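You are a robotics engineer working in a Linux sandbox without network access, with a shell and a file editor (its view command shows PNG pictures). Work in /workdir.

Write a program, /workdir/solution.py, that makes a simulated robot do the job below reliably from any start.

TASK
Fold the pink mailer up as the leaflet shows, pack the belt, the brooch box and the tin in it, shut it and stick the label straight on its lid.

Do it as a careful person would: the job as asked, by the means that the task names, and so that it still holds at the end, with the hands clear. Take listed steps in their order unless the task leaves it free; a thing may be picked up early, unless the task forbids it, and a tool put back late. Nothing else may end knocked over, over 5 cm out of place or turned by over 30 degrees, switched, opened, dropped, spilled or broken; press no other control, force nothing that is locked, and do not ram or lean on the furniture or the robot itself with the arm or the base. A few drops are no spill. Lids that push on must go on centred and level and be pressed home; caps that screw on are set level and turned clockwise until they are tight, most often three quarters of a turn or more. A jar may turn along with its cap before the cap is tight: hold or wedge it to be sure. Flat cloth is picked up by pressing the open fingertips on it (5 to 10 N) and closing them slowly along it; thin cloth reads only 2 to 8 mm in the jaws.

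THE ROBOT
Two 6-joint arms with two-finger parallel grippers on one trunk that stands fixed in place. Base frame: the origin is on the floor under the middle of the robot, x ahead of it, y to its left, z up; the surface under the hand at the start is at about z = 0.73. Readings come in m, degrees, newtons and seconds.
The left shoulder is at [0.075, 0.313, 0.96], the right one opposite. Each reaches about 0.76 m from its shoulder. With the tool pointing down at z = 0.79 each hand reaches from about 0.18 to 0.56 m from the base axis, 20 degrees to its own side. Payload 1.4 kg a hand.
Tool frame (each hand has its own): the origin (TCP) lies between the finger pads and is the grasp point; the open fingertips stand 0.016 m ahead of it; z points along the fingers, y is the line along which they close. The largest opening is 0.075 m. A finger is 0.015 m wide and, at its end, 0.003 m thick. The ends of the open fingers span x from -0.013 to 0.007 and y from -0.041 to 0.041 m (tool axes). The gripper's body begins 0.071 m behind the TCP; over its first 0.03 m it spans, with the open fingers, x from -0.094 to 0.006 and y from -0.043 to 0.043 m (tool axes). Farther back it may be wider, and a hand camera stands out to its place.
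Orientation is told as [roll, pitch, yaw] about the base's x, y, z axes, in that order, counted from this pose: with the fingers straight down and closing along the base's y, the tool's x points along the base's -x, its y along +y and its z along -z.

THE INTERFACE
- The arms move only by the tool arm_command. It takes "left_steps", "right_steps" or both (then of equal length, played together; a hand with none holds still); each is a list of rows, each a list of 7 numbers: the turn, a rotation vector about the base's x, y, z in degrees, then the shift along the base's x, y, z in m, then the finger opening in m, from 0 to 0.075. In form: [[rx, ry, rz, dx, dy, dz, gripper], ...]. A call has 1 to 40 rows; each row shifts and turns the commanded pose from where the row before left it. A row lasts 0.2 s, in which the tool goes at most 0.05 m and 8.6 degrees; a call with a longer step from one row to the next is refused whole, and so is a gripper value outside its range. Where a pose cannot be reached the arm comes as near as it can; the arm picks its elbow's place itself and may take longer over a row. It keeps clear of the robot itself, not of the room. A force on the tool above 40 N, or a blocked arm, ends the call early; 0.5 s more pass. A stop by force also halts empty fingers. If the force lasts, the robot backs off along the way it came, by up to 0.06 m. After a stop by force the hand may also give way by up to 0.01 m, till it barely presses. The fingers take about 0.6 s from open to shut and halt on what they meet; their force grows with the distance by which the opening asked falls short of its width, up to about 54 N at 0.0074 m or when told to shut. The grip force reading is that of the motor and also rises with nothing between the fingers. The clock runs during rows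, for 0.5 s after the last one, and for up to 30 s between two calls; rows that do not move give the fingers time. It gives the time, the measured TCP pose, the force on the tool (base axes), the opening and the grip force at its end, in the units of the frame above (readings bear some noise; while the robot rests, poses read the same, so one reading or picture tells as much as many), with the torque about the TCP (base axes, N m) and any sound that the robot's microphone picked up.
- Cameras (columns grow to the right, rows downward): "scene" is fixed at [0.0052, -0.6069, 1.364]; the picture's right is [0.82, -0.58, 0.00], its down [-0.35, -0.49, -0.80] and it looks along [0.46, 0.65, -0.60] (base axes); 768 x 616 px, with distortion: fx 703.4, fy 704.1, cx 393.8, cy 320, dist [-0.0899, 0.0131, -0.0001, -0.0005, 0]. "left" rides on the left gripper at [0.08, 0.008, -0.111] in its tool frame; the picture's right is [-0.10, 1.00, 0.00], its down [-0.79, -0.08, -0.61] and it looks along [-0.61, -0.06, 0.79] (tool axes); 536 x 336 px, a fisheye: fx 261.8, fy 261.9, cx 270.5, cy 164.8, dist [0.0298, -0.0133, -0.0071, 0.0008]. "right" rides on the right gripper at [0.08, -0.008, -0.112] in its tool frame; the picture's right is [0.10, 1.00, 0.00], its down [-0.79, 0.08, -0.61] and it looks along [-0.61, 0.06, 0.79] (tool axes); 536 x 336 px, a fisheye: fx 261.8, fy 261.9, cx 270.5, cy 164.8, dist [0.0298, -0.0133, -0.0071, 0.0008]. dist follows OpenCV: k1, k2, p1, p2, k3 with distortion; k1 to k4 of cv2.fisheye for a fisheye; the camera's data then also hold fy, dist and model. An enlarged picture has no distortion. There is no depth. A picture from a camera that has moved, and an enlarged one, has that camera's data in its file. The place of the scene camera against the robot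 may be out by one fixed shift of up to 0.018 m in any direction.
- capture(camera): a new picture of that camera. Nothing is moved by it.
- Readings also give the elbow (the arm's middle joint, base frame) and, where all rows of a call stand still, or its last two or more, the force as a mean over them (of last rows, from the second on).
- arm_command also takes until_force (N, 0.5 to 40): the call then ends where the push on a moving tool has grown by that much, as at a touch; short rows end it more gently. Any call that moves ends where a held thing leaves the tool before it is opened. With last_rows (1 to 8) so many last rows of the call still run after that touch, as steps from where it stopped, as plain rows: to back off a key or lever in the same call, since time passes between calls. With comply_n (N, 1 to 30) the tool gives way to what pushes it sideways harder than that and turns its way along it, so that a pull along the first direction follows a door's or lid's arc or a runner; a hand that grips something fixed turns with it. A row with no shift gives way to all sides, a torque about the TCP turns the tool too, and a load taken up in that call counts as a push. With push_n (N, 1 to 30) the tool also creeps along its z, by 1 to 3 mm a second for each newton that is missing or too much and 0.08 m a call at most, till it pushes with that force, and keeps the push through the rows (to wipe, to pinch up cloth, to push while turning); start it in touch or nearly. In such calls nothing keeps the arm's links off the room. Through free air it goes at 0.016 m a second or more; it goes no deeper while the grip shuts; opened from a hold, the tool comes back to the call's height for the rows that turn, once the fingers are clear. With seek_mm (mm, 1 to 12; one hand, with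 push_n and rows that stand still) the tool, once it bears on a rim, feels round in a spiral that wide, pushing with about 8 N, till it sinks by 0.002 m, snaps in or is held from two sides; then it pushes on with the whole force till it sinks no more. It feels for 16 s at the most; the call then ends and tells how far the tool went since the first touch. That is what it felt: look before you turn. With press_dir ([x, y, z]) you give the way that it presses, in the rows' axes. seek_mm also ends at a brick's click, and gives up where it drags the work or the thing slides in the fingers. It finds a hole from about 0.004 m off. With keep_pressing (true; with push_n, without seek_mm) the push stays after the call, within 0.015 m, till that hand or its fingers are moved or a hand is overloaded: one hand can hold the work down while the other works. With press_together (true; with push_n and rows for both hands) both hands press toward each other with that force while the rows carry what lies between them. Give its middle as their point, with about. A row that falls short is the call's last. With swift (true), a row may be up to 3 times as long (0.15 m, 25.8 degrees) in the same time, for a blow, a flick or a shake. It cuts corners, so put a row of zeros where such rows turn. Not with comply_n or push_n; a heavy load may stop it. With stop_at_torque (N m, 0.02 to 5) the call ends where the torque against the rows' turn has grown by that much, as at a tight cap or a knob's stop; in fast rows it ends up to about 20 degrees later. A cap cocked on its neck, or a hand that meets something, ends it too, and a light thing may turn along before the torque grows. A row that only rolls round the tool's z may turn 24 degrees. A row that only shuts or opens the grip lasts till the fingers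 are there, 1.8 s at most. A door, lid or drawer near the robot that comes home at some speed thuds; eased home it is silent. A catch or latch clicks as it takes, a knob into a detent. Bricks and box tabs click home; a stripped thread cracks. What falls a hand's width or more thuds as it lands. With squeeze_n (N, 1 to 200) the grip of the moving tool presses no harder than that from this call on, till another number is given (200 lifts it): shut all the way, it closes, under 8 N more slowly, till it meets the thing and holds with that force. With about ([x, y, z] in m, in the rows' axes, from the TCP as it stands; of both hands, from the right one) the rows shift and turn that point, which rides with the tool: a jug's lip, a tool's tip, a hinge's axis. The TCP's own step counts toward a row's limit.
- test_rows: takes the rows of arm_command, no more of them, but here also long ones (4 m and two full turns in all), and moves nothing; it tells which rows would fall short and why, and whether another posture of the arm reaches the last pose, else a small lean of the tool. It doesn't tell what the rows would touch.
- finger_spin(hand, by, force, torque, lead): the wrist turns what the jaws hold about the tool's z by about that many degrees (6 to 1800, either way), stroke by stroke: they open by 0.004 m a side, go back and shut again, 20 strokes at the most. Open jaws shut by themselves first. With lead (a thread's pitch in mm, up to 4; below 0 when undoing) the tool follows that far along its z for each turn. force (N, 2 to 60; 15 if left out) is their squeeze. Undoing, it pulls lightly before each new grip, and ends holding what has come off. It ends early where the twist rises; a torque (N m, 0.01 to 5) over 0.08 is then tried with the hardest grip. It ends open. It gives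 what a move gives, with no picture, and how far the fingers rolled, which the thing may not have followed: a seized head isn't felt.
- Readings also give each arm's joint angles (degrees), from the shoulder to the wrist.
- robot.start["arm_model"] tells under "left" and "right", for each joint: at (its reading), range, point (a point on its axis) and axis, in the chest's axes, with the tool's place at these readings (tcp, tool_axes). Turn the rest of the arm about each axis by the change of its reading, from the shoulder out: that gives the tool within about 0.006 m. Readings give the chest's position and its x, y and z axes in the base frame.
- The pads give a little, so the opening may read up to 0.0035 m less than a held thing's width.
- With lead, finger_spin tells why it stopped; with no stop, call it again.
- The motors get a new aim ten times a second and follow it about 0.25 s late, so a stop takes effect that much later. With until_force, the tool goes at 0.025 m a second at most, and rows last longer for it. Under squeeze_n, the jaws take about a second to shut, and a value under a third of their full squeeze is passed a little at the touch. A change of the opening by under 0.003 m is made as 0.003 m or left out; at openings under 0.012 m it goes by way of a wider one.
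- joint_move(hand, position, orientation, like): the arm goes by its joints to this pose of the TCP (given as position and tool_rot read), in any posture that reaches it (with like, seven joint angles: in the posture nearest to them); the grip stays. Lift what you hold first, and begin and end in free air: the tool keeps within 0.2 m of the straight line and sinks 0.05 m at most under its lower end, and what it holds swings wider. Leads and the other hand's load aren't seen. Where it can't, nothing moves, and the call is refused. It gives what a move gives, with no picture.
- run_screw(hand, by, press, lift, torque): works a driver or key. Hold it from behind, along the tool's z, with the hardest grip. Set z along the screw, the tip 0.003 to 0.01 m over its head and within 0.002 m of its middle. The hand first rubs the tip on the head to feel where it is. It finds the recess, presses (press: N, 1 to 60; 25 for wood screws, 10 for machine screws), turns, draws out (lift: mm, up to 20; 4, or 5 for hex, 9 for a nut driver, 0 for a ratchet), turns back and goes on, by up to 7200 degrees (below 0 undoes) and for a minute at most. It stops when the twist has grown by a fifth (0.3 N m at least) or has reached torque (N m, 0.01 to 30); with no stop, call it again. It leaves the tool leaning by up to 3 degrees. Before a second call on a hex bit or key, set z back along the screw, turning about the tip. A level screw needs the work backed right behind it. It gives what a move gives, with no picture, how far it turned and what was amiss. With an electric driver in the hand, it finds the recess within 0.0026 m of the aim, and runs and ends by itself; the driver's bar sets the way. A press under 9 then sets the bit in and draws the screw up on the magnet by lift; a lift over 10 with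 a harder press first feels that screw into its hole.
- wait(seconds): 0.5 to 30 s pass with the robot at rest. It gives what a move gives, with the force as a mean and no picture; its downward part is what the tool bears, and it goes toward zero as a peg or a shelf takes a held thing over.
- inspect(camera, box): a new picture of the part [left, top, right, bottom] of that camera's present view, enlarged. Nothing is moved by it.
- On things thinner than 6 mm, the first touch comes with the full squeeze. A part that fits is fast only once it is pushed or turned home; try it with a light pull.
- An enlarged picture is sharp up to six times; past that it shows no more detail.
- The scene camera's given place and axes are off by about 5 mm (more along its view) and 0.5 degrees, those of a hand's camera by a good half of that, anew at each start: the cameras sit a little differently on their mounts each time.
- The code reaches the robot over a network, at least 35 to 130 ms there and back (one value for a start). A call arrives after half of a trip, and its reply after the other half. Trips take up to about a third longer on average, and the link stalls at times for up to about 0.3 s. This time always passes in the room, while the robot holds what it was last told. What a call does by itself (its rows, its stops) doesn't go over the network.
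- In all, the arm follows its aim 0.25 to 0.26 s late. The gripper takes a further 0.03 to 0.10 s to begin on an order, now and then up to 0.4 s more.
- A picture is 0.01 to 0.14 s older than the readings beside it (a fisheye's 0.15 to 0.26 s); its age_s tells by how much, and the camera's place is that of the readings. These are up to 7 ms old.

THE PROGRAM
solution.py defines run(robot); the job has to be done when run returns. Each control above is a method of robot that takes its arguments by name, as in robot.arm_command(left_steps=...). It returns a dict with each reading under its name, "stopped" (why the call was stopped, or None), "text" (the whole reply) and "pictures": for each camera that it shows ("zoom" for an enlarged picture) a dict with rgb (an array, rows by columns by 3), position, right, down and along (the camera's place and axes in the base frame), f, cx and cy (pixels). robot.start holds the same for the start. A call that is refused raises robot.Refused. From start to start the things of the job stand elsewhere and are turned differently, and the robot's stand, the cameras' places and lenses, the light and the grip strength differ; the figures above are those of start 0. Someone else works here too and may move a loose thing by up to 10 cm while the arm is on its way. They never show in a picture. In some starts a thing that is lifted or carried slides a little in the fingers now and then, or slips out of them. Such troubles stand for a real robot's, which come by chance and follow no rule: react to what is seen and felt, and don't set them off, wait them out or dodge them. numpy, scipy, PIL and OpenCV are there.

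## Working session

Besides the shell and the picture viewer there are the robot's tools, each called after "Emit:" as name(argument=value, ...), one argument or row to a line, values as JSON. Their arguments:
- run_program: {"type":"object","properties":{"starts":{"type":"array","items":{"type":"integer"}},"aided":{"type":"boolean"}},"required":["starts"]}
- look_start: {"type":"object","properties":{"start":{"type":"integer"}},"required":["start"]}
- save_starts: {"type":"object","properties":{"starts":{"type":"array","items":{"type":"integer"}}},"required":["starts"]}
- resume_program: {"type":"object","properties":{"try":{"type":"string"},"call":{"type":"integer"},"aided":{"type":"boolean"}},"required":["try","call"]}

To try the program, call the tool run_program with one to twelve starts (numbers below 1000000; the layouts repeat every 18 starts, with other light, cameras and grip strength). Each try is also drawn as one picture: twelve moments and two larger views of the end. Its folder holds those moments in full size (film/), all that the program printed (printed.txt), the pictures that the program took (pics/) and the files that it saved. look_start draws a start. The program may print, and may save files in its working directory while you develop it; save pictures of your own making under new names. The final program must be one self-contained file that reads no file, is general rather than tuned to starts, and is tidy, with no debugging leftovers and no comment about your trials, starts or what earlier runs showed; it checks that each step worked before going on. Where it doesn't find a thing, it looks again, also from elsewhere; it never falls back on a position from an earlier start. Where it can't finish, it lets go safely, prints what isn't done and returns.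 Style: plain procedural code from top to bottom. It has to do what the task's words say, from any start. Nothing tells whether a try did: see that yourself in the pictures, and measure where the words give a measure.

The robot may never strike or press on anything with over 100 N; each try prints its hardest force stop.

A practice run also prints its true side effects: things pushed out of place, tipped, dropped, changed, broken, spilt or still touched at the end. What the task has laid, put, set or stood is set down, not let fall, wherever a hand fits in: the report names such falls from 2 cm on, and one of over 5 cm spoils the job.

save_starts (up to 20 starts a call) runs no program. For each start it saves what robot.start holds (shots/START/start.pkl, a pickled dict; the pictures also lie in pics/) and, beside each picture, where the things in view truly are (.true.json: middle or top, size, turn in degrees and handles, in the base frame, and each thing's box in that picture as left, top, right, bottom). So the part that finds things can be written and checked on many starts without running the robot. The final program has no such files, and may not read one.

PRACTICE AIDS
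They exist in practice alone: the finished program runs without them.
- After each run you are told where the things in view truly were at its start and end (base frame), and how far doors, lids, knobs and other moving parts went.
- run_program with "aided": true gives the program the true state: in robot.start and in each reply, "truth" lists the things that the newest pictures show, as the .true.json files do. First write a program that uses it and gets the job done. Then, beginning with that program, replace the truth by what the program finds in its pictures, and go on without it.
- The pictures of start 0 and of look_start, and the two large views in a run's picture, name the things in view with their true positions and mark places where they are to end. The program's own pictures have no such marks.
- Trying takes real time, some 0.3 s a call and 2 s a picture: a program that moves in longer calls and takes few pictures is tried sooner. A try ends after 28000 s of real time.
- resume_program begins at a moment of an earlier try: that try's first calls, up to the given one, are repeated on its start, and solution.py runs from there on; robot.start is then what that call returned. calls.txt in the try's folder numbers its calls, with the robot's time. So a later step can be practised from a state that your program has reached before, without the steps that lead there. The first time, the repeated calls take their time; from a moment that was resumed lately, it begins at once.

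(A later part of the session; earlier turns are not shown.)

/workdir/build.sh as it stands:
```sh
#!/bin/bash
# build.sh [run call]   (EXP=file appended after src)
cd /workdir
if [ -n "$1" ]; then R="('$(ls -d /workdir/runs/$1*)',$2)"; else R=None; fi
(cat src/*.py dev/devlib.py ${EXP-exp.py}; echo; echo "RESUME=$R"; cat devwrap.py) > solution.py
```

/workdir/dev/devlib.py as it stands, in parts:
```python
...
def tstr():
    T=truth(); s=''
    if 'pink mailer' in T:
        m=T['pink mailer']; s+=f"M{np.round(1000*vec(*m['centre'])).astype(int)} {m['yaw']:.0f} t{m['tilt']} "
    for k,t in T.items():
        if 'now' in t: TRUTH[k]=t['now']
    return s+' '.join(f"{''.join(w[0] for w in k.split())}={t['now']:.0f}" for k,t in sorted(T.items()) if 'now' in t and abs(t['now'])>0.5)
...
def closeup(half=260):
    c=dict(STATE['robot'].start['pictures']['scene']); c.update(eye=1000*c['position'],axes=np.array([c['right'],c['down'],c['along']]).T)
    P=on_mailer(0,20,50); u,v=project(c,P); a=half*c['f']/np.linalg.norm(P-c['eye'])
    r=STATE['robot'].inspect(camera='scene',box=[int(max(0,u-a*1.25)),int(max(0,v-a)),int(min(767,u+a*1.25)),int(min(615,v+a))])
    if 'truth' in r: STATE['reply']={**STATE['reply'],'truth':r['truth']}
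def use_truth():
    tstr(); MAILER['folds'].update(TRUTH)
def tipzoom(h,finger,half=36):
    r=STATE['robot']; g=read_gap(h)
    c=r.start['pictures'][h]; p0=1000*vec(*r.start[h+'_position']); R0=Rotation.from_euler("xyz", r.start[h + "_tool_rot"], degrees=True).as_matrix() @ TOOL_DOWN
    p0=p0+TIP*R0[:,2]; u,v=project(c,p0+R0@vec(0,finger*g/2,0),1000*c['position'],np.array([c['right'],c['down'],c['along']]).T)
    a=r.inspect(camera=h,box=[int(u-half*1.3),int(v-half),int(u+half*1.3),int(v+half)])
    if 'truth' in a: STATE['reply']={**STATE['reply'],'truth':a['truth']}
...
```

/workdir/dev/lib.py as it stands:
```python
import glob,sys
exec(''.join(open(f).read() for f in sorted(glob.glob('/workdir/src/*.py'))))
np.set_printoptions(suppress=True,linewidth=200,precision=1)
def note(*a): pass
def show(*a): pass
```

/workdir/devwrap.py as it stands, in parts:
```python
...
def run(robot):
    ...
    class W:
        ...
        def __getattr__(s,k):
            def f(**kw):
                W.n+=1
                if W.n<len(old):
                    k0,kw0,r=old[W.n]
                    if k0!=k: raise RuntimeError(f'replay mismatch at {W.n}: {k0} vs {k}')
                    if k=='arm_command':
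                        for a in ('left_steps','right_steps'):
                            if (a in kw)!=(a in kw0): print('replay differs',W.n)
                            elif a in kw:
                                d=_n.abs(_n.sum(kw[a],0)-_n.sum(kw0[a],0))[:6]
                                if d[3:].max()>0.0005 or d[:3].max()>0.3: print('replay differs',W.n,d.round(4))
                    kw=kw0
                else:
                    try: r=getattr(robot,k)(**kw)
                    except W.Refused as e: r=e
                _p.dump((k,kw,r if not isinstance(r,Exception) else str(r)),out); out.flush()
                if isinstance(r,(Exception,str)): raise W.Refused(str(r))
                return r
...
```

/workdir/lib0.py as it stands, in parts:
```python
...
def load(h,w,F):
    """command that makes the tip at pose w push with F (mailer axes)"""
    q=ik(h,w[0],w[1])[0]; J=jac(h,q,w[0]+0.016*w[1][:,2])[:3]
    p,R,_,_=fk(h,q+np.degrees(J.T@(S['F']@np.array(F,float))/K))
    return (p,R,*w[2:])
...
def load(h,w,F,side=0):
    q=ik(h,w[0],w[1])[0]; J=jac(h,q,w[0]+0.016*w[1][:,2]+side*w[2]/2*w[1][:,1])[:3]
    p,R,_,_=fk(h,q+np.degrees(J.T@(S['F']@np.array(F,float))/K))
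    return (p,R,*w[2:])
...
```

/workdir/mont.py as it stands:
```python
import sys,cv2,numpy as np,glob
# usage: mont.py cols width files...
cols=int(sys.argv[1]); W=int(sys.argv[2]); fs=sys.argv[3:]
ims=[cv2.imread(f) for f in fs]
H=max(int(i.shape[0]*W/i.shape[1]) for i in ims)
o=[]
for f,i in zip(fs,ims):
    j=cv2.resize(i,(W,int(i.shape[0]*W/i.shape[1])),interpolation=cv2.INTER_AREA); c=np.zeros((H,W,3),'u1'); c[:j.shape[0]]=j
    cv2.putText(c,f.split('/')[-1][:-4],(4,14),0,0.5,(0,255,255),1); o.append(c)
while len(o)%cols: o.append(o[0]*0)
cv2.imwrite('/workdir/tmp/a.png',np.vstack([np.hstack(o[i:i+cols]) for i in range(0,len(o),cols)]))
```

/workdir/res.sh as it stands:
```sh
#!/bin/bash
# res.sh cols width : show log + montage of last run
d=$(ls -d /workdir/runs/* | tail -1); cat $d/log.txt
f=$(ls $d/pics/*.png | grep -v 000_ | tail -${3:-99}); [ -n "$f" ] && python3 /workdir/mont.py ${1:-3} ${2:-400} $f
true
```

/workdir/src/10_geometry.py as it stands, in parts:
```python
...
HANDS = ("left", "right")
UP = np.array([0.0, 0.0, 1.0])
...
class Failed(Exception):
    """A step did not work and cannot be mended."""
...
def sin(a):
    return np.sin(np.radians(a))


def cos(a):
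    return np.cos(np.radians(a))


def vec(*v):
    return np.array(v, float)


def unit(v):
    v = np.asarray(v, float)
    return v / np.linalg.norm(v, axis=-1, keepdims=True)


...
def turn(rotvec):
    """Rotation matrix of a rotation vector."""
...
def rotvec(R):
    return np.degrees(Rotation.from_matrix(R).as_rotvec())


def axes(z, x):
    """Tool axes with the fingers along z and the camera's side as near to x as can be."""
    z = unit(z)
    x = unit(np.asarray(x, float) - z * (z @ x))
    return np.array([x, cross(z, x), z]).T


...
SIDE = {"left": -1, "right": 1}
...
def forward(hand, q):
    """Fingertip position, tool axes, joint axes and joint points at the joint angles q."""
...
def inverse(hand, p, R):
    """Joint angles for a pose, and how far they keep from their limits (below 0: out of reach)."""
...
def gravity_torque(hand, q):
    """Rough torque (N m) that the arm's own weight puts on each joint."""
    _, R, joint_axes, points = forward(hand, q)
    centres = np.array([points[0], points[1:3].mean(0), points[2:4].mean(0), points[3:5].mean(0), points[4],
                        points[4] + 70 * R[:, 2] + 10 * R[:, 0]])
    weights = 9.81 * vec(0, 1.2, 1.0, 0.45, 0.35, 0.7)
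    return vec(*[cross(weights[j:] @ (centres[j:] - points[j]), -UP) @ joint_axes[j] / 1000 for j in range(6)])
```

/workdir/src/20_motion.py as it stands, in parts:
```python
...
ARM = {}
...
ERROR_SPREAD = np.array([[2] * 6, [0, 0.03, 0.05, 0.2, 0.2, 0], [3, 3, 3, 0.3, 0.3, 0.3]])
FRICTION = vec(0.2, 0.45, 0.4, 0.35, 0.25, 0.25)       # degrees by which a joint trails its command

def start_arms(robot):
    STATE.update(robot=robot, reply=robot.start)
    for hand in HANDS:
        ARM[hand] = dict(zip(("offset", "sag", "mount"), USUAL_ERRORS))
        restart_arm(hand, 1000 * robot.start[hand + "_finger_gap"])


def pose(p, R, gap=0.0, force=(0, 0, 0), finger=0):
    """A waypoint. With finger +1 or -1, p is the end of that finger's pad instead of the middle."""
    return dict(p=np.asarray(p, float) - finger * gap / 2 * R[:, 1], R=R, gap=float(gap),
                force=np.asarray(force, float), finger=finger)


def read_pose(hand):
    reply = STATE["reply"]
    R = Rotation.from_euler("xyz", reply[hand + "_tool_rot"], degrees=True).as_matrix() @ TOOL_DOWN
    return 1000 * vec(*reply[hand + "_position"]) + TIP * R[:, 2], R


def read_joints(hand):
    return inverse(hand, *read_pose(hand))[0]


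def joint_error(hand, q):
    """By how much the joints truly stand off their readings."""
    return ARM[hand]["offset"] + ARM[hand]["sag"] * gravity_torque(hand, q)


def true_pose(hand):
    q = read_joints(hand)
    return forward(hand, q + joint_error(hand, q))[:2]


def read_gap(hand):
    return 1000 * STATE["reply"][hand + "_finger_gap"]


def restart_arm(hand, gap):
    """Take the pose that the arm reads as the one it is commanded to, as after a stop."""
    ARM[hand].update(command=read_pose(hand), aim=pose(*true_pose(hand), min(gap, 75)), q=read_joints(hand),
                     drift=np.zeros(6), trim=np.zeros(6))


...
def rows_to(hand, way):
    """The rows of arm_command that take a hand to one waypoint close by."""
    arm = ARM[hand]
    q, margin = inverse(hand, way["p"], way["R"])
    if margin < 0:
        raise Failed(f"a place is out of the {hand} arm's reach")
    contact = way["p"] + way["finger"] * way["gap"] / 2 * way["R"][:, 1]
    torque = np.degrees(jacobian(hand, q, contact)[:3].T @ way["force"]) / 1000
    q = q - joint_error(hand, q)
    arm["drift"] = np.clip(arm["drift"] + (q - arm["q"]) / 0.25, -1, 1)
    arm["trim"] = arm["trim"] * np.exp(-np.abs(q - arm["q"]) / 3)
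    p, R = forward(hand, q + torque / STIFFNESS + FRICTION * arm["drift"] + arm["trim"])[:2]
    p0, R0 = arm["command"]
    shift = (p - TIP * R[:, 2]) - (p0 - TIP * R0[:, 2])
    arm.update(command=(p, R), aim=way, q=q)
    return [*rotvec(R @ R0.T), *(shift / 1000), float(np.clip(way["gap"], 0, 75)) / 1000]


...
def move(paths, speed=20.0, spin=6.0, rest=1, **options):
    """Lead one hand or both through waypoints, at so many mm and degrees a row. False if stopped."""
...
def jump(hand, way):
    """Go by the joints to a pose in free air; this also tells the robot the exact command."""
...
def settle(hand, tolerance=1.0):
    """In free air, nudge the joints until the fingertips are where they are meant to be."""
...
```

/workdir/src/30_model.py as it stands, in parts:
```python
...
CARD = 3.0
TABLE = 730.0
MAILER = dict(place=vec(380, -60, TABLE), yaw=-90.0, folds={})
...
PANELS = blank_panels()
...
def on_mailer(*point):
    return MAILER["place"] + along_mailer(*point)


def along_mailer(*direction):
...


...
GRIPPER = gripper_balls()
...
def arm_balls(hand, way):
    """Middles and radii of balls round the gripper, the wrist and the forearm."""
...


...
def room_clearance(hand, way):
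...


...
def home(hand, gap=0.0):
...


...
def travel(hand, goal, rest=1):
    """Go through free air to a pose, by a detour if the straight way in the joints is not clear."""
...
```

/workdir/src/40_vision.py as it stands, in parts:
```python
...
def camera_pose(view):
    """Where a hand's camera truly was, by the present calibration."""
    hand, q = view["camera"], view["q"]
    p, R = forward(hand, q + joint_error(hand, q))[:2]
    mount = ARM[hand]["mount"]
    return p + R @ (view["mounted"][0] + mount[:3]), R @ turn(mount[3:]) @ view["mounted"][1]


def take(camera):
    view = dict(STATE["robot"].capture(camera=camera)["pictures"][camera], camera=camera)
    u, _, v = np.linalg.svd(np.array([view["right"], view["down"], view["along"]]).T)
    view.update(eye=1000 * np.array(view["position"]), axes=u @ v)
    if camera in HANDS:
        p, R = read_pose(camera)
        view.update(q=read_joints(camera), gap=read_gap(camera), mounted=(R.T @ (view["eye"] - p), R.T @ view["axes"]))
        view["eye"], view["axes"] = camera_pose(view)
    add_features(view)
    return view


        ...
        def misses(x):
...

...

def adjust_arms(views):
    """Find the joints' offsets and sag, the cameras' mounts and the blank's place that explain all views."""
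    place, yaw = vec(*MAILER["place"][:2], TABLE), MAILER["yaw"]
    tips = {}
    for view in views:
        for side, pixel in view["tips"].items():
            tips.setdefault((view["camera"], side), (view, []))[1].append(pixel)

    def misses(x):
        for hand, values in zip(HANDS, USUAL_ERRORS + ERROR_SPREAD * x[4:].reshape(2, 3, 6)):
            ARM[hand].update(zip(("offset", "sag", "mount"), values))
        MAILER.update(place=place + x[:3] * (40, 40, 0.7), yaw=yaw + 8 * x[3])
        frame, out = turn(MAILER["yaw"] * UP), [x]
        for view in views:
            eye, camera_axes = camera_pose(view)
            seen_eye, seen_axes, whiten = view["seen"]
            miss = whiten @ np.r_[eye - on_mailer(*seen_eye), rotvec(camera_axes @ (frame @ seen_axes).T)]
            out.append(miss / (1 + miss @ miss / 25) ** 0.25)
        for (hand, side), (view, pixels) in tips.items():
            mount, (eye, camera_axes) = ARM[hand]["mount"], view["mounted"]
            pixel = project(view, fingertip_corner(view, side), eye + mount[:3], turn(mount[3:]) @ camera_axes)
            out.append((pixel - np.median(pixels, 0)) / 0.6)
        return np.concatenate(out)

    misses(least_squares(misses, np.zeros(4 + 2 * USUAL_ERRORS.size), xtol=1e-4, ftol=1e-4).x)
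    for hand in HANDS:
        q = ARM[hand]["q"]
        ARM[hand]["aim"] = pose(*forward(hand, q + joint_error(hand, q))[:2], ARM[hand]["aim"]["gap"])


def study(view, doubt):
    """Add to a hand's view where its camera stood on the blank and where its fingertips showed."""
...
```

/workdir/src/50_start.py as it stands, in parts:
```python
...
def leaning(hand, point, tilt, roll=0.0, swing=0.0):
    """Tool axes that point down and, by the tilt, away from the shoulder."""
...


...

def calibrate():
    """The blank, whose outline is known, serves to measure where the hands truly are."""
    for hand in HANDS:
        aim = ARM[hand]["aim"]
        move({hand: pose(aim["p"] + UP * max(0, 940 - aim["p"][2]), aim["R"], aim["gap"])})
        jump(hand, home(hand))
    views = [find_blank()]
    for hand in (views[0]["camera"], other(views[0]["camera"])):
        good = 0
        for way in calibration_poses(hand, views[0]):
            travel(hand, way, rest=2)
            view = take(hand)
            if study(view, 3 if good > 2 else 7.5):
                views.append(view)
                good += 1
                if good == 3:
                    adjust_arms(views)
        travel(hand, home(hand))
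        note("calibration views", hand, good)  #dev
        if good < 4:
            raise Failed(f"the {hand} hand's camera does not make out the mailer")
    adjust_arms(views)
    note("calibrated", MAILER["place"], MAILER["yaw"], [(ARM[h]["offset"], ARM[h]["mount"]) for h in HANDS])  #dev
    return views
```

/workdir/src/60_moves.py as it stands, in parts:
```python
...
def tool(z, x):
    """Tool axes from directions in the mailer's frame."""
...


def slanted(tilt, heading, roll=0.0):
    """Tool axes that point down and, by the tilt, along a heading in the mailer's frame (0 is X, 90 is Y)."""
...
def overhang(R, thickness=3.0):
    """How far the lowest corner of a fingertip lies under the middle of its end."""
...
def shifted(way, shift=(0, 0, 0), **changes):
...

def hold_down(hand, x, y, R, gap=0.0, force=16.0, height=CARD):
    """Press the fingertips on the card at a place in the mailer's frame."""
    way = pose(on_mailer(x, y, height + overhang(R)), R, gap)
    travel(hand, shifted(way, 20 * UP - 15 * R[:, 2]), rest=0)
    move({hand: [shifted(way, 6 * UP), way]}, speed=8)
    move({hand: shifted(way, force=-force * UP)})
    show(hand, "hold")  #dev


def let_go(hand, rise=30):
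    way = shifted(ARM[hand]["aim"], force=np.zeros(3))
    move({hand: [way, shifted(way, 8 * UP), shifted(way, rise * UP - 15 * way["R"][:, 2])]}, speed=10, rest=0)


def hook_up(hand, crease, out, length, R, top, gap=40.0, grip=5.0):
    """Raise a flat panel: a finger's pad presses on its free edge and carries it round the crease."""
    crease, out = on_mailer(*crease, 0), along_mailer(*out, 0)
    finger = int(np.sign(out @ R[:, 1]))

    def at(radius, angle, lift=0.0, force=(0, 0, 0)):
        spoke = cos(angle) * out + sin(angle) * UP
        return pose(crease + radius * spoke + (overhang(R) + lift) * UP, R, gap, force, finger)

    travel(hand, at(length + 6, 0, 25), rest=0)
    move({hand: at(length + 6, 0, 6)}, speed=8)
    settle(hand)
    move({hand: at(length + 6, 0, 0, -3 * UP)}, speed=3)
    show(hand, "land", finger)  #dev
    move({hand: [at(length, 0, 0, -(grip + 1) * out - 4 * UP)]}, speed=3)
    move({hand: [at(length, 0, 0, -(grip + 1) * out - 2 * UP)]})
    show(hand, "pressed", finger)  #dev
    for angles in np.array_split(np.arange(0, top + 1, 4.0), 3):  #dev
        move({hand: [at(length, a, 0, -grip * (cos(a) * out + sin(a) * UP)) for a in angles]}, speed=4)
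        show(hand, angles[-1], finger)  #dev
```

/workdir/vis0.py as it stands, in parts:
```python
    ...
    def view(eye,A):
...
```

```bash
cd /workdir && cat > dev/s_blade.py <<'E'
exec(open('/workdir/dev/lib.py').read())
d=np.arange(0,88,2.); half=np.interp(d,(0,30,70,87),(3,10,27,36)); far=np.interp(d,(0,51,71),(-6,-55,-94))
PTS=np.vstack([np.c_[6+(far-6)*t,s*half,-d] for t in np.linspace(0,1,7) for s in(1,-1)])
def blade(p,psi,rho,s):
    z=vec(-s*cos(p)*cos(psi),cos(p)*sin(psi),-sin(p)); R=axes(z,(0,-1,0)); return turn(rho*s*z)@R
hand='left'; s=-1
for x0,y0,yaw in((350,0,-90),(390,-60,-90),(350,40,-90)):
  MAILER.update(place=vec(x0,y0,TABLE),yaw=yaw); print(x0,y0,yaw)
  for th in(5,15,30,45,60,90,120,150,168):
    sp=vec(0,cos(th),sin(th)); n=vec(0,-sin(th),cos(th)); res=[]
    for r0 in(50,62,72):
      for p in range(10,61,5):
        for psi in range(-30,31,10):
          for rho in(-30,-15,0,15,30):
            R=blade(p,psi,rho,s); Q=vec(s*66,0,0)+r0*sp+PTS@R.T
            X,r,h=s*Q[:,0],Q@sp,Q@n
            on=(X<np.where(r<61,85,77.5)); k=np.argmax(np.where(on,h,-99)); off=h[k]+1.5; h=h-off+1.5; rc=r[k]
            ear=(X>85)&(X<134)&(r<58.5)&(r>3); ea=np.degrees(np.arctan2(h[ear],X[ear]-85)).max() if ear.any() else -90
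            L=np.hypot(X-77.5,h); wg=(X>77.5)&(r>63)&(r<158)&(L<np.interp(r,(63.5,64.7,70.4,81.4,94.7,108,140,158),(0,7.5,19,32,43,51,51,0))); wa=np.degrees(np.arctan2(h[wg],X[wg]-77.5)).max() if wg.any() else -90
            tip=vec(s*66,54,1.5)+r0*sp-off*n
            w=pose(on_mailer(*tip),turn(yaw*UP)@R)
            m=inverse(hand,w['p'],w['R'])[1]
            if m<4 or ea>8: continue
            mm,rr=arm_balls(hand,w); c=(mm[:,2]-rr-TABLE)[np.r_[GRIPPER[:,2]<-25,[True]*5]].min()
            if c<8: continue
            res.append((max(wa,5)+max(rc-70,0)+p/50+abs(rho)/20+abs(psi)/20,r0,p,psi,rho,round(m),round(c),round(wa),round(ea),round(rc),round(tip[2])))
    print(' th',th,*[r[1:] for r in sorted(res)[:2]])
E
echo "r0 p psi rho ik clr wing ear rc z"; python3 dev/s_blade.py
```

```text
r0 p psi rho ik clr wing ear rc z
350 0 -90
 th 5
 th 15 (72, 30, 10, 0, 33, 8, 58, -90, 67, 3) (72, 35, 10, 0, 38, 8, 62, -90, 68, 0)
 th 30 (62, 20, 10, 0, 25, 10, 21, -11, 61, 17) (62, 25, 20, 0, 36, 13, 24, -8, 59, 10)
 th 45 (50, 25, 10, 15, 29, 11, 0, 1, 59, 22) (62, 15, 30, 0, 17, 12, 0, -2, 60, 27)
 th 60 (50, 15, 0, 0, 15, 22, -14, -12, 58, 38) (50, 20, 0, 0, 20, 30, 4, -10, 60, 38)
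 th 90 (50, 10, 0, 0, 11, 26, -90, 0, 53, 52) (62, 10, 0, 0, 11, 38, 0, 0, 66, 64)
 th 120 (50, 10, 0, 0, 11, 23, -90, 5, 50, 49) (62, 10, 0, 0, 11, 34, -24, 6, 62, 59)
 th 150 (62, 10, 0, 0, 12, 13, 4, 1, 65, 39) (50, 15, 0, 0, 16, 16, -90, 4, 54, 33)
 th 168 (50, 20, 0, 0, 20, 10, -90, -2, 55, 17) (62, 20, 0, 0, 21, 12, -12, -6, 67, 20)
390 -60 -90
 th 5
 th 15 (72, 30, 10, 0, 37, 8, 58, -90, 67, 3) (72, 35, 10, 0, 41, 8, 62, -90, 68, 0)
 th 30 (62, 20, 10, 0, 29, 10, 21, -11, 61, 17) (62, 25, 20, 0, 41, 13, 24, -8, 59, 10)
 th 45 (50, 25, 10, 15, 33, 11, 0, 1, 59, 22) (62, 15, 30, 0, 25, 12, 0, -2, 60, 27)
 th 60 (50, 15, 0, 0, 19, 22, -14, -12, 58, 38) (50, 20, 0, 0, 23, 30, 4, -10, 60, 38)
 th 90 (50, 10, 0, 0, 16, 26, -90, 0, 53, 52) (62, 10, 0, 0, 16, 38, 0, 0, 66, 64)
 th 120 (50, 10, 0, 0, 16, 23, -90, 5, 50, 49) (62, 10, 0, 0, 17, 34, -24, 6, 62, 59)
 th 150 (62, 10, 0, 0, 18, 13, 4, 1, 65, 39) (50, 15, 0, 0, 20, 16, -90, 4, 54, 33)
 th 168 (50, 20, 0, 0, 25, 10, -90, -2, 55, 17) (62, 20, 0, 0, 25, 12, -12, -6, 67, 20)
350 40 -90
 th 5
 th 15 (72, 30, 10, 0, 31, 8, 58, -90, 67, 3) (72, 35, 10, 0, 36, 8, 62, -90, 68, 0)
 th 30 (62, 20, 10, 0, 21, 10, 21, -11, 61, 17) (62, 25, 20, 0, 32, 13, 24, -8, 59, 10)
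 th 45 (50, 25, 10, 15, 26, 11, 0, 1, 59, 22) (62, 15, 30, 0, 20, 12, 0, -2, 60, 27)
 th 60 (50, 15, 0, 0, 13, 22, -14, -12, 58, 38) (50, 20, 0, 0, 18, 30, 4, -10, 60, 38)
 th 90 (50, 10, 0, 0, 8, 26, -90, 0, 53, 52) (62, 10, 0, 0, 8, 38, 0, 0, 66, 64)
 th 120 (50, 10, 0, 0, 8, 23, -90, 5, 50, 49) (62, 10, 0, 0, 8, 34, -24, 6, 62, 59)
 th 150 (62, 10, 0, 0, 8, 13, 4, 1, 65, 39) (50, 15, 0, 0, 13, 16, -90, 4, 54, 33)
 th 168 (50, 20, 0, 0, 18, 10, -90, -2, 55, 17) (62, 20, 0, 0, 18, 12, -12, -6, 67, 20)
```

```bash
cd /workdir && python3 - <<'E'
import json,glob,numpy as np
exec(open('dev/lib.py').read())
pts=np.vstack([p['outline'] for p in PANELS.values()])
for s in range(18):
    T={}
    for f in glob.glob(f'shots/{s}/pics/*.true.json'):
        d=json.load(open(f)); d=d if isinstance(d,list) else d.get('things',d)
        for t in d: T[t['name']]=t
    m=T['pink mailer']; P=pts@turn(m['yaw']*UP)[:2,:2].T+1000*np.array(m['centre'][:2])
    g=lambda n:(f"({1000*T[n]['centre'][0]:.0f},{1000*T[n]['centre'][1]:.0f},{T[n].get('yaw',0):.0f})" if n in T else '-')
    def ext(n,fn):
        if n not in T: return '-'
        t=T[n]; c=np.array([(a,b) for a in(-1,1) for b in(-1,1)])*np.array(t['size'][:2])*500@turn(t['yaw']*UP)[:2,:2].T+1000*np.array(t['centre'][:2]); return f"{fn(c[:,1]):.0f}"
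    print(s,g('pink mailer'),f'xmin {P[:,0].min():.0f} y {P[:,1].min():.0f}..{P[:,1].max():.0f}','tray',g('order tray'),ext('order tray',min),'feeder',g('label feeder'),ext('label feeder',max),[ (n,g(n)) for n in T if 'leaf' in n or 'instr' in n])
print(set(T))
E
```

```text
0 (393,-79,-114) xmin 247 y -295..137 tray - - feeder - - []
1 (470,-51,-54) xmin 305 y -253..167 tray (492,320,66) 217 feeder (585,-381,-89) -320 []
2 (272,52,-105) xmin 136 y -168..272 tray (234,425,-145) 287 feeder (382,-249,-69) -172 []
3 (342,-30,-108) xmin 202 y -249..189 tray (355,376,-5) 242 feeder - - []
4 (344,-44,-98) xmin 219 y -263..175 tray - - feeder - - []
5 (410,-113,-86) xmin 290 y -330..104 tray - - feeder - - []
6 (333,-42,-52) xmin 163 y -241..179 tray - - feeder - - []
7 (461,-117,-95) xmin 339 y -335..101 tray - - feeder - - []
8 (501,-44,-52) xmin 331 y -243..177 tray (525,375,40) 240 feeder (523,-340,-80) -271 []
9 (297,-24,-96) xmin 174 y -242..194 tray (396,373,131) 246 feeder (433,-276,-75) -203 []
10 (330,-8,-109) xmin 189 y -227..211 tray - - feeder - - []
11 (459,-152,-127) xmin 291 y -371..48 tray - - feeder - - []
12 (312,-157,-88) xmin 194 y -373..59 tray (357,217,-90) 162 feeder - - []
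13 (347,-66,-88) xmin 229 y -282..150 tray - - feeder - - []
14 (433,-158,-78) xmin 301 y -378..62 tray (393,213,3) 80 feeder - - []
15 (377,-116,-81) xmin 250 y -335..103 tray - - feeder (505,-383,-107) -308 []
16 (414,-95,-99) xmin 287 y -314..124 tray (440,311,-96) 243 feeder (538,-342,-94) -278 []
17 (442,-47,-81) xmin 315 y -266..172 tray - - feeder (580,-263,-121) -181 []
{'pink mailer', 'pink mailer inside', 'pink mailer right inner wall', 'label', 'pink mailer right wall top', 'pink mailer right outer wall', 'brooch box', 'tin', 'pink mailer right back ear', 'pink mailer right front ear', 'belt', 'label feeder', 'yellow t-shirt'}
```

```bash
cd /workdir
python3 - <<'E'
s=open('src/20_motion.py').read()
s=s.replace('''FRICTION = vec(0.2,''','''FLEX = vec(0.06, 0.06, 0.07, 0.45, 0.4, 0.4)             # degrees a N m by which the links give, unseen by the motors
FRICTION = vec(0.2,''')
s=s.replace('''def joint_error(hand, q):
    """By how much the joints truly stand off their readings."""
    return ARM[hand]["offset"] + ARM[hand]["sag"] * gravity_torque(hand, q)


def true_pose(hand):
    q = read_joints(hand)
    return forward(hand, q + joint_error(hand, q))[:2]
''','''def joint_error(hand, q, load=0.0):
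    """By how much the joints truly stand off their readings, while they push with these torques."""
    return ARM[hand]["offset"] + ARM[hand]["sag"] * gravity_torque(hand, q) - FLEX * load


def true_pose(hand):
    q = read_joints(hand)
    return forward(hand, q + joint_error(hand, q, ARM[hand]["load"]))[:2]
''')
s=s.replace('''    ARM[hand].update(command=read_pose(hand), aim=pose(*true_pose(hand), min(gap, 75)), q=read_joints(hand),
                     drift=np.zeros(6), trim=np.zeros(6))
''','''    ARM[hand].update(command=read_pose(hand), q=read_joints(hand), drift=np.zeros(6), trim=np.zeros(6), load=0.0)
    ARM[hand]["aim"] = pose(*true_pose(hand), min(gap, 75))
''')
s=s.replace('''    q = q - joint_error(hand, q)
    arm["drift"] = np.clip(arm["drift"] + (q - arm["q"]) / 0.25, -1, 1)''','''    q = q - joint_error(hand, q, torque)
    arm["drift"] = np.clip(arm["drift"] + (q - arm["q"]) / 0.25, -1, 1)''')
s=s.replace('''arm.update(command=(p, R), aim=way, q=q)''','''arm.update(command=(p, R), aim=way, q=q, load=torque)''')
open('src/20_motion.py','w').write(s)

s=open('src/40_vision.py').read()
s=s.replace('''    p, R = forward(hand, q + joint_error(hand, q))[:2]
    mount''','''    p, R = forward(hand, q + joint_error(hand, q, view["load"]))[:2]
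    mount''')
s=s.replace('''view.update(q=read_joints(camera), gap=read_gap(camera), mounted=(R.T @ (view["eye"] - p), R.T @ view["axes"]))''','''view.update(q=read_joints(camera), load=ARM[camera]["load"], gap=read_gap(camera),
                    mounted=(R.T @ (view["eye"] - p), R.T @ view["axes"]))''')
s=s.replace('''def adjust_arms(views):
    """Find the joints' offsets and sag, the cameras' mounts and the blank's place that explain all views."""''','''def adjust_arms(views, touches=()):
    """Find the joints' offsets and sag, the cameras' mounts and the blank's place that explain all views and touches."""''')
s=s.replace('''        return np.concatenate(out)

    misses(least''','''        for hand, q, load in touches:
            p, R = forward(hand, q + joint_error(hand, q, load))[:2]
            out.append([(p[2] - overhang(R) - MAILER["place"][2] - CARD) / 0.5])
        return np.concatenate(out)

    misses(least''')
open('src/40_vision.py','w').write(s)

s=open('src/50_start.py').read()
s=s.replace('''    adjust_arms(views)
    note("calibrated", MAILER["place"], MAILER["yaw"], [(ARM[h]["offset"], ARM[h]["mount"]) for h in HANDS])  #dev
    return views
''','''    adjust_arms(views)
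    touches = []
    for hand in HANDS:
        jump(hand, home(hand))
        touches += touch_blank(hand)
    adjust_arms(views, touches)
    note("calibrated", MAILER["place"], MAILER["yaw"], [(ARM[h]["offset"], ARM[h]["mount"]) for h in HANDS])  #dev
    note("touch misses", [round(forward(h, q + joint_error(h, q, l))[0][2] - 733 - overhang(forward(h, q)[1]), 1) for h, q, l in touches])  #dev
    return views
''')
s=s.replace('''def calibrate():''','''def touch_blank(hand):
    """Joint readings with the fingertips resting on the card, which tell their height."""
    touches = []
    for x, y in ((180, 0), (40, 85), (40, -85)):
        point = on_mailer(SIDE[hand] * x, y, CARD)
        tilts = [t for t in range(0, 50, 8) if inverse(hand, point + 30 * UP, leaning(hand, point, t))[1] > 12]
        ways = [pose(point, leaning(hand, point, tilt, roll)) for tilt in tilts for roll in (0, 50, -50)]
        ways = [way for way in ways if room_clearance(hand, way) > 25]
        if ways:
            press_on(hand, shifted(ways[0], overhang(ways[0]["R"]) * UP), 4)
            touches.append((hand, read_joints(hand), ARM[hand]["load"]))
            let_go(hand)
    travel(hand, home(hand))
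    return touches


def calibrate():''')
open('src/50_start.py','w').write(s)

s=open('src/60_moves.py').read()
a=s.index('def hold_down'); b=s.index('def let_go')
s=s[:a]+'''def press_on(hand, way, force):
    """Bring the fingertips down on a place and press on it."""
    travel(hand, shifted(way, 20 * UP - 15 * way["R"][:, 2]), rest=0)
    move({hand: [shifted(way, 6 * UP), shifted(way, -UP), shifted(way, force=-force * UP)]}, speed=7)
    show(hand, "press")  #dev


def hold_down(hand, x, y, R, gap=0.0, force=16.0, height=CARD):
    press_on(hand, pose(on_mailer(x, y, height + overhang(R)), R, gap), force)


'''+s[b:s.index('def hook_up')]+'''def hook_up(hand, crease, out, length, R, top, gap=40.0):
    """Raise a flat panel: a finger's pad presses on its free edge and carries it round the crease."""
    crease, out = on_mailer(*crease, 0), along_mailer(*out, 0)
    finger = int(np.sign(out @ R[:, 1]))

    def at(radius, angle, lift=0.0, inward=0.0, down=0.0):
        spoke = cos(angle) * out + sin(angle) * UP
        return pose(crease + radius * spoke + (overhang(R) + lift) * UP, R, gap, -inward * spoke - down * UP, finger)

    for away, grip in ((4, 6), (6, 7), (4, 5), (8, 8), (5, 7)):
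        travel(hand, at(length + away, 0, 25), rest=0)
        move({hand: at(length + away, 0, 5)}, speed=8)
        settle(hand)
        move({hand: [at(length + away, 0, -2), at(length + away, 0, down=5)]}, speed=3)
        show(hand, "land", finger)  #dev
        move({hand: at(length, 0, inward=grip + 5, down=5)}, speed=2)
        show(hand, "pressed", finger)  #dev
        move({hand: at(length, 0, inward=grip)})
        move({hand: at(length, 6, inward=grip)}, speed=3)
        show(hand, "lifted", finger)  #dev
        move({hand: [at(length, angle, inward=grip) for angle in np.arange(9, top + 1, 3.0)]}, speed=4)
        show(hand, "top", finger)  #dev
        p, held = true_pose(hand)
        spoke = p + finger * read_gap(hand) / 2 * held[:, 1] - crease
        caught = np.hypot(spoke @ out, spoke @ UP) > length - 7
        way = shifted(ARM[hand]["aim"], force=np.zeros(3))
        move({hand: [way, shifted(way, 30 * out + 5 * UP), shifted(way, 35 * out + 40 * UP)]}, speed=10)
        if caught:
            return
        note("slipped")  #dev
    raise Failed("a flat panel could not be raised")
'''
open('src/60_moves.py','w').write(s)
E
cat > exp.py <<'E'
def relook(h='right'):
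    p=on_mailer(60*SIDE[h],-70,120); travel(h,pose(p,leaning(h,p,10,0,-15*SIDE[h])),rest=2); v=take(h); ok=study(v,6)
    se,sA,_=v['seen']; Rm=v['axes']@sA.T; MAILER['yaw']=rotvec(Rm)[2]; pl=v['eye']-Rm@se; MAILER['place']=vec(pl[0],pl[1],MAILER['place'][2]); note('look',pl,rotvec(Rm))
def drag(place,yaw,F=5):
    for h in HANDS: hold_down(h,115*SIDE[h],0,slanted(30,90+40*SIDE[h]),0,F)
    c=MAILER['place']; d=vec(*place,c[2])-c; Q=turn((yaw-MAILER['yaw'])*UP); P={}
    for h in HANDS:
        w=ARM[h]['aim']; p=c+d+Q@(w['p']-c); f=w['force']+0.9*F*unit(p-w['p'])
        P[h]=[shifted(w,force=f),shifted(w,p=p,force=f,R=Q@w['R']),shifted(w,p=p,R=Q@w['R'])]
    move(P,speed=5,spin=2)
    MAILER.update(place=c+d,yaw=yaw)
    for h in HANDS: let_go(h)
    travel('left',home('left'))
    relook()
def blade(p,psi,s):
    return tool((-s*cos(p)*cos(psi),cos(p)*sin(psi),-sin(p)),(0,-1,0))
def behind(s,th,r,X=62,off=7):
    return on_mailer(s*X,54+r*cos(th)+off*sin(th),1.5+r*sin(th)-off*cos(th))
def run(robot):
    start_arms(robot)
    views=calibrate()
    drag((360,-30),-90.)
    L,Rr='left','right'; s=-1
    hold_down(Rr,10,170,slanted(40,125),force=20)
    hook_up(L,(-77.5,170),(-1,0),51,tool((sin(10),sin(15),-1),(0,-1,0)),66)
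    closeup(); use_truth(); note(tstr())
    let_go(Rr); hold_down(Rr,-10,15,slanted(35,135),force=16)
    R=blade(32,10,s); z=overhang(R)+1
    travel(L,pose(on_mailer(s*135,130,30),R))
    move({L:pose(on_mailer(s*130,135,z+2),R)},speed=8); settle(L)
    move({L:[pose(on_mailer(s*100,135,z),R),pose(on_mailer(s*84,135,z),R)]},speed=5); show(L,'under'); closeup()
    move({L:[pose(on_mailer(s*80,133,z+10),R),pose(behind(s,20,72,68),R)]},speed=5); show(L,'20'); closeup()
    R=blade(27,15,s)
    move({L:[pose(behind(s,a,62),R) for a in (30,40,50)]},speed=8); show(L,'50'); closeup()
    R=blade(25,5,s)
    move({L:[pose(behind(s,a,56),R) for a in range(60,111,10)]},speed=8); show(L,'110'); closeup()
E
./build.sh 018 73
```

```text
(no output)
```

Emit:
resume_program(
  try="018_start16",
  call=73,
  aided=true,
)

```text
start 16: the program crashed; ended at 263 s after 183 calls; force stops 0; side effects: order box lid is still touched; picture: runs/023_start16/film.png
truly, at the start (base frame, m): pink mailer middle [0.414, -0.095, 0.731], turned -99.0 degrees; belt middle [0.361, 0.319, 0.744], turned -96.0 degrees; pink mailer inside top [0.418, -0.096, 0.733], turned -99.0 degrees; brooch box middle [0.44, 0.311, 0.744], turned -92.0 degrees; tin middle [0.52, 0.304, 0.744], turned -96.0 degrees; label middle [0.493, -0.339, 0.805], turned -94.0 degrees; pink mailer right inner wall middle [0.384, -0.279, 0.731], turned to 0.0 degrees (shut 90.0, open 0.0); order tray middle [0.44, 0.311, 0.736], turned -96.0 degrees; pink mailer right wall top middle [0.389, -0.246, 0.731], turned to 0.0 degrees (shut 90.0, open 0.0); label feeder middle [0.538, -0.342, 0.767], turned -94.0 degrees; pink mailer right front ear middle [0.314, -0.189, 0.731], turned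 to -0.0 degrees (shut 90.0, open 0.0); pink mailer right outer wall middle [0.395, -0.213, 0.731], turned to -0.0 degrees (shut 90.0, open 0.0); pink mailer right back ear middle [0.478, -0.216, 0.731], turned to 0.0 degrees (shut 90.0, open 0.0)
truly, at the end (base frame, m): pink mailer middle [0.376, -0.04, 0.732], turned -92.0 degrees; belt middle [0.361, 0.319, 0.744], turned -96.0 degrees; pink mailer inside top [0.38, -0.04, 0.733], turned -92.0 degrees; brooch box middle [0.44, 0.311, 0.744], turned -92.0 degrees; tin middle [0.52, 0.304, 0.744], turned -96.0 degrees; label middle [0.493, -0.339, 0.805], turned -94.0 degrees; pink mailer lid middle [0.543, -0.046, 0.731], turned to 0.0 degrees (shut 90.0, open 0.0); pink mailer back wall middle [0.46, -0.043, 0.731], turned to -0.1 degrees (shut 90.0, open 0.0); pink mailer right lid wing middle [0.54, -0.146, 0.732], turned to 0.2 degrees (shut 90.0, open 0.0); pink mailer tuck flap middle [0.622, -0.049, 0.731], turned to 0.2 degrees (shut 90.0, open 0.0); pink mailer left lid wing middle [0.547, 0.053, 0.732], turned to 1.6 degrees (shut 90.0, open 0.0); pink mailer right back ear middle [0.455, -0.152, 0.732], turned to 0.2 degrees (shut 90.0, open 0.0); pink mailer left back ear middle [0.463, 0.066, 0.732], turned to 0.1 degrees (shut 90.0, open 0.0); pink mailer right outer wall middle [0.371, -0.159, 0.732], turned to 0.0 degrees (shut 90.0, open 0.0); pink mailer left outer wall middle [0.381, 0.079, 0.732], turned to -0.0 degrees (shut 90.0, open 0.0); pink mailer left wall top middle [0.382, 0.113, 0.732], turned to 0.2 degrees (shut 90.0, open 0.0)
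truly, parts that move: pink mailer right inner wall turns from 90 (shut) to 0 (open) degrees: 0 at the start, 0 to 0.1 on the way, 0.1 at the end; pink mailer right wall top turns from 90 (shut) to 0 (open) degrees: 0 at the start, 0 to 0.4 on the way, 0.4 at the end; pink mailer right front ear turns from 90 (shut) to 0 (open) degrees: -0 at the start, -0 to -0 on the way, 0 at the end; pink mailer right outer wall turns from 90 (shut) to 0 (open) degrees: -0 at the start, -0 to 0.1 on the way, 0 at the end; pink mailer right back ear turns from 90 (shut) to 0 (open) degrees: 0 at the start, 0 to 0.2 on the way, 0.2 at the end; pink mailer front wall turns from 90 (shut) to 0 (open) degrees: 0 at the start, 0 to 0.1 on the way, 0.1 at the end; pink mailer left inner wall turns from 90 (shut) to 0 (open) degrees: 0 at the start, 0 to 0.1 on the way, 0.1 at the end; pink mailer right lid wing turns from 90 (shut) to 0 (open) degrees: 0 at the start, 0 to 0.2 on the way, 0.2 at the end
replay differs 20 [0. 0. 0. 0. 0. 0.]
replay differs 26 [0. 0. 0. 0. 0. 0.]
replay differs 35 [0. 0. 0. 0. 0. 0.]
replay differs 41 [0. 0. 0. 0. 0. 0.]
replay differs 43 [0. 0. 0. 0. 0. 0.]
replay differs 52 [0. 0. 0. 0. 0. 0.]
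replay differs 73 [0.1 0.1 0.  0.  0.  0. ]
Traceback (most recent call last):
  File "solution.py", line 997, in run
    _run(W())
    ~~~~^^^^^
  File "solution.py", line 948, in run
    hook_up(L,(-77.5,170),(-1,0),51,tool((sin(10),sin(15),-1),(0,-1,0)),66)
    ~~~~~~~^^^^^^^^^^^^^^^^^^^^^^^^^^^^^^^^^^^^^^^^^^^^^^^^^^^^^^^^^^^^^^^^
  File "solution.py", line 885, in hook_up
    raise Failed("a flat panel could not be raised")
<run_path>.Failed: a flat panel could not be raised
```

```bash
cd /workdir && ./res.sh 3 500 5 | cut -c1-260
```

```text
41 calibration views right 10
73 calibration views left 10
78 press l aim [-180.    0.    3.] is [-179.1   -4.3   -0.6] M[414 -95 732] -99 t0 
84 press l aim [-40.   85.    4.6] is [-38.5  83.6   2.9] M[414 -95 732] -99 t0 low=1
90 press l aim [-40. -85.   3.] is [-38.2 -88.9   2.3] M[414 -95 732] -99 t0 low=1
99 press r aim [180.  -0.   3.] is [179.3  -1.6   2.4] M[414 -95 732] -99 t0 
105 press r aim [40. 85.  3.] is [38.8 83.6  1.8] M[414 -95 732] -99 t0 
111 press r aim [ 40. -85.   3.] is [ 39.6 -87.2   3.1] M[414 -95 732] -99 t0 low=1
115 calibrated [408.9 -87.8 730.7] -97.8 [(array([-2.3, -0.4,  1.3,  2.3, -2.1,  0.7]), array([-0.9,  1.5,  2.3, -0.1, -0.4,  0.2])), (array([ 1.6, -0.9,  0.4, -0.7,  1.3,  1.3]), array([-3.6,  2.4,  3. , -0. , -0.2, -0.1]))]
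115 touch misses [np.float64(-1.5), np.float64(0.5), np.float64(1.3), np.float64(0.3), np.float64(0.2), np.float64(1.0)]
119 press l aim [-115.   -0.    5.] is [-112.5   -1.1    5.3] M[413 -95 731] -99 t0 
123 press r aim [115.   0.   5.] is [114.   2.   6.] M[413 -95 731] -99 t0 
134 look [367.8 -31.8 731.6] [  0.1   0.1 -90.9]
138 press r aim [ 10.  170.    5.6] is [  9.  171.2   4.5] M[375 -40 732] -92 t0 
148 settle left 3 [-0.9  0.   0.2]
150 land l aim [-132.5  170.     1.5] is [-133.9  171.1   -1.8] M[375 -40 732] -92 t0 
152 pressed l aim [-128.5  170.     1.5] is [-123.7  167.8   -1. ] M[375 -40 732] -92 t0 
156 lifted l aim [-128.2  170.     6.8] is [-124.8  168.     4.3] M[375 -40 732] -92 t0 llw=5
158 top l aim [-98.2 170.   48.1] is [-90.6 152.2  23.2] M[375 -40 732] -92 t0 
160 slipped
172 settle left 3 [ 0.  -0.6  0.8]
174 land l aim [-134.5  170.     1.5] is [-136.   171.    -1.7] M[375 -40 732] -92 t0 
176 pressed l aim [-128.5  170.     1.5] is [-124.   166.6   -1.2] M[375 -40 732] -92 t0 
180 lifted l aim [-128.2  170.     6.8] is [-124.9  166.7    5.3] M[375 -40 732] -92 t0 llw=7
182 top l aim [-98.2 170.   48.1] is [-88.2 150.1  21.9] M[375 -40 732] -92 t0 
184 slipped
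196 settle left 3 [-0.8 -0.9 -1.1]
198 land l aim [-132.5  170.     1.5] is [-133.3  169.8   -1.6] M[375 -40 732] -92 t0 
200 pressed l aim [-128.5  170.     1.5] is [-123.8  167.6   -0.7] M[375 -40 732] -92 t0 
204 lifted l aim [-128.2  170.     6.8] is [-125.1  167.8    5. ] M[375 -40 732] -92 t0 llw=6
206 top l aim [-98.2 170.   48.1] is [-92.4 154.9  27.2] M[375 -40 732] -92 t0 
208 slipped
220 settle left 3 [ 1.   1.1 -1. ]
222 land l aim [-136.5  170.     1.5] is [-133.5  171.    -1.7] M[376 -40 732] -92 t0 
224 pressed l aim [-128.5  170.     1.5] is [-124.1  168.    -0.9] M[376 -40 732] -92 t0 
228 lifted l aim [-128.2  170.     6.8] is [-124.5  168.1    7.9] M[376 -40 732] -92 t0 llw=10
230 top l aim [-98.2 170.   48.1] is [-88.4 146.4  16.3] M[376 -40 732] -92 t0 llw=1
232 slipped
244 settle left 3 [ 1.6  0.7 -2.1]
246 land l aim [-133.5  170.     1.5] is [-131.3  169.3   -1. ] M[376 -40 732] -92 t0 llw=1
248 pressed l aim [-128.5  170.     1.5] is [-124.1  167.1   -1. ] M[376 -40 732] -92 t0 llw=1
252 lifted l aim [-128.2  170.     6.8] is [-125.2  167.     5. ] M[376 -40 732] -92 t0 llw=7
254 top l aim [-98.2 170.   48.1] is [-87.5 149.4  21.3] M[376 -40 732] -92 t0 llw=2
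256 slipped
```

View /workdir/tmp/a.png

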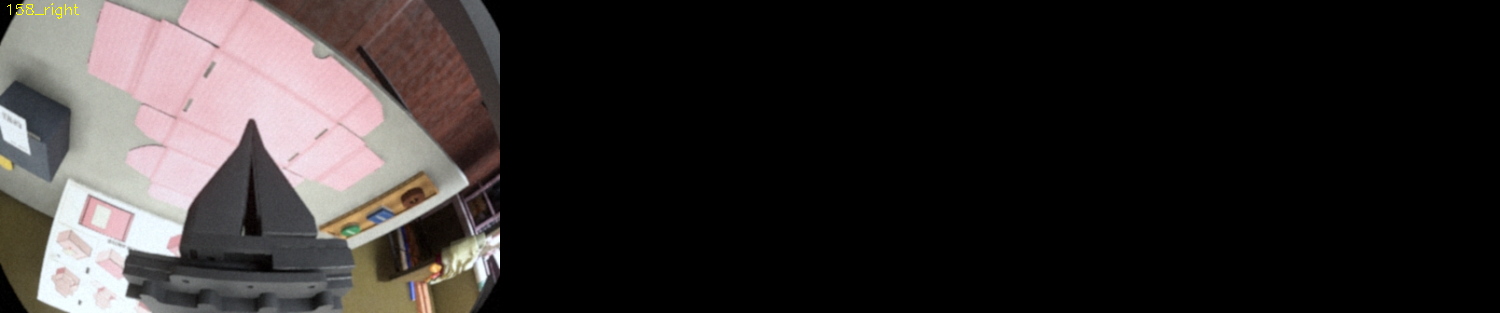

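```bash
cd /workdir && python3 - <<'E'
s=open('src/60_moves.py').read()
s=s.replace('''        move({hand: [at(length, angle, inward=grip) for angle in np.arange(9, top + 1, 3.0)]}, speed=4)
''','''        for angle in range(9,31,3):  #dev
            tipzoom(hand,finger,24); move({hand: at(length, angle, inward=grip)}, speed=4); show(hand, angle, finger)  #dev
        return  #dev
        move({hand: [at(length, angle, inward=grip) for angle in np.arange(9, top + 1, 3.0)]}, speed=4)
''')
open('src/60_moves.py','w').write(s)
s=open('exp.py').read()
s=s.replace("    closeup(); use_truth(); note(tstr())\n","    return\n    closeup(); use_truth(); note(tstr())\n")
open('exp.py','w').write(s)
s=open('devwrap.py').read()
s=s.replace("if d[3:].max()>0.0005 or d[:3].max()>0.3: print","if d[3:].max()>0.004 or d[:3].max()>1: print")
open('devwrap.py','w').write(s)
E
./build.sh 023 156
```

```text
(no output)
```

Emit:
resume_program(
  try="023_start16",
  call=156,
  aided=true,
)

```text
start 16: the program ran to its end; ended at 196 s after 24 calls; force stops 0; side effects: order box lid is still touched; picture: runs/024_start16/film.png
truly, at the start (base frame, m): pink mailer middle [0.414, -0.095, 0.731], turned -99.0 degrees; belt middle [0.361, 0.319, 0.744], turned -96.0 degrees; pink mailer inside top [0.418, -0.096, 0.733], turned -99.0 degrees; brooch box middle [0.44, 0.311, 0.744], turned -92.0 degrees; tin middle [0.52, 0.304, 0.744], turned -96.0 degrees; label middle [0.493, -0.339, 0.805], turned -94.0 degrees; pink mailer right inner wall middle [0.384, -0.279, 0.731], turned to 0.0 degrees (shut 90.0, open 0.0); order tray middle [0.44, 0.311, 0.736], turned -96.0 degrees; pink mailer right wall top middle [0.389, -0.246, 0.731], turned to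 0.0 degrees (shut 90.0, open 0.0); label feeder middle [0.538, -0.342, 0.767], turned -94.0 degrees; pink mailer right front ear middle [0.314, -0.189, 0.731], turned to -0.0 degrees (shut 90.0, open 0.0); pink mailer right outer wall middle [0.395, -0.213, 0.731], turned to -0.0 degrees (shut 90.0, open 0.0); pink mailer right back ear middle [0.478, -0.216, 0.731], turned to 0.0 degrees (shut 90.0, open 0.0)
truly, at the end (base frame, m): pink mailer middle [0.375, -0.04, 0.732], turned -92.0 degrees; belt middle [0.361, 0.319, 0.744], turned -96.0 degrees; pink mailer inside top [0.379, -0.04, 0.733], turned -92.0 degrees; brooch box middle [0.44, 0.311, 0.744], turned -92.0 degrees; tin middle [0.52, 0.304, 0.744], turned -96.0 degrees; label middle [0.493, -0.339, 0.805], turned -94.0 degrees; pink mailer lid middle [0.543, -0.047, 0.731], turned to 0.0 degrees (shut 90.0, open 0.0); pink mailer left lid wing middle [0.547, 0.053, 0.732], turned to 0.3 degrees (shut 90.0, open 0.0); pink mailer back wall middle [0.46, -0.043, 0.731], turned to -0.1 degrees (shut 90.0, open 0.0); pink mailer right lid wing middle [0.539, -0.146, 0.732], turned to 0.2 degrees (shut 90.0, open 0.0); pink mailer tuck flap middle [0.622, -0.05, 0.731], turned to 0.1 degrees (shut 90.0, open 0.0); pink mailer left back ear middle [0.463, 0.065, 0.732], turned to 0.1 degrees (shut 90.0, open 0.0); pink mailer right back ear middle [0.454, -0.152, 0.732], turned to 0.1 degrees (shut 90.0, open 0.0); pink mailer left outer wall middle [0.38, 0.079, 0.732], turned to -0.0 degrees (shut 90.0, open 0.0); pink mailer left wall top middle [0.381, 0.113, 0.732], turned to 0.2 degrees (shut 90.0, open 0.0); pink mailer left inner wall middle [0.383, 0.146, 0.732], turned to 0.1 degrees (shut 90.0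, open 0.0)
truly, parts that move: pink mailer right inner wall turns from 90 (shut) to 0 (open) degrees: 0 at the start, 0 to 0.1 on the way, 0.1 at the end; pink mailer right wall top turns from 90 (shut) to 0 (open) degrees: 0 at the start, 0 to 0.4 on the way, 0.4 at the end; pink mailer right front ear turns from 90 (shut) to 0 (open) degrees: -0 at the start, -0 to -0 on the way, 0 at the end; pink mailer right outer wall turns from 90 (shut) to 0 (open) degrees: -0 at the start, -0 to 0.1 on the way, 0 at the end; pink mailer right back ear turns from 90 (shut) to 0 (open) degrees: 0 at the start, 0 to 0.1 on the way, 0.1 at the end; pink mailer front wall turns from 90 (shut) to 0 (open) degrees: 0 at the start, 0 to 0.1 on the way, 0.1 at the end; pink mailer left inner wall turns from 90 (shut) to 0 (open) degrees: 0 at the start, 0 to 0.1 on the way, 0.1 at the end; pink mailer right lid wing turns from 90 (shut) to 0 (open) degrees: 0 at the start, 0 to 0.2 on the way, 0.2 at the end
```

```bash
cd /workdir && ./res.sh 4 380 8 | tail -9 | cut -c1-260
```

```text
156 lifted l aim [-128.2  170.     6.8] is [-124.8  168.     4.3] M[375 -40 732] -92 t0 llw=5
159 9 l aim [-127.9  170.     9.5] is [-124.4  168.     8.5] M[375 -40 732] -92 t0 llw=10
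162 12 l aim [-127.4  170.    12.1] is [-124.3  168.     8.7] M[375 -40 732] -92 t0 llw=10
165 15 l aim [-126.8  170.    14.7] is [-92.7 157.3  12.4] M[375 -40 732] -92 t0 
168 18 l aim [-126.   170.    17.2] is [-92.3 158.9  15. ] M[375 -40 732] -92 t0 
171 21 l aim [-125.1  170.    19.8] is [-92.  158.1  16.5] M[375 -40 732] -92 t0 
174 24 l aim [-124.1  170.    22.2] is [-91.5 158.7  17.8] M[375 -40 732] -92 t0 
177 27 l aim [-122.9  170.    24.6] is [-90.9 158.2  21.8] M[375 -40 732] -92 t0 
180 30 l aim [-121.7  170.    27. ] is [-90.8 157.4  22. ] M[375 -40 732] -92 t0 
```

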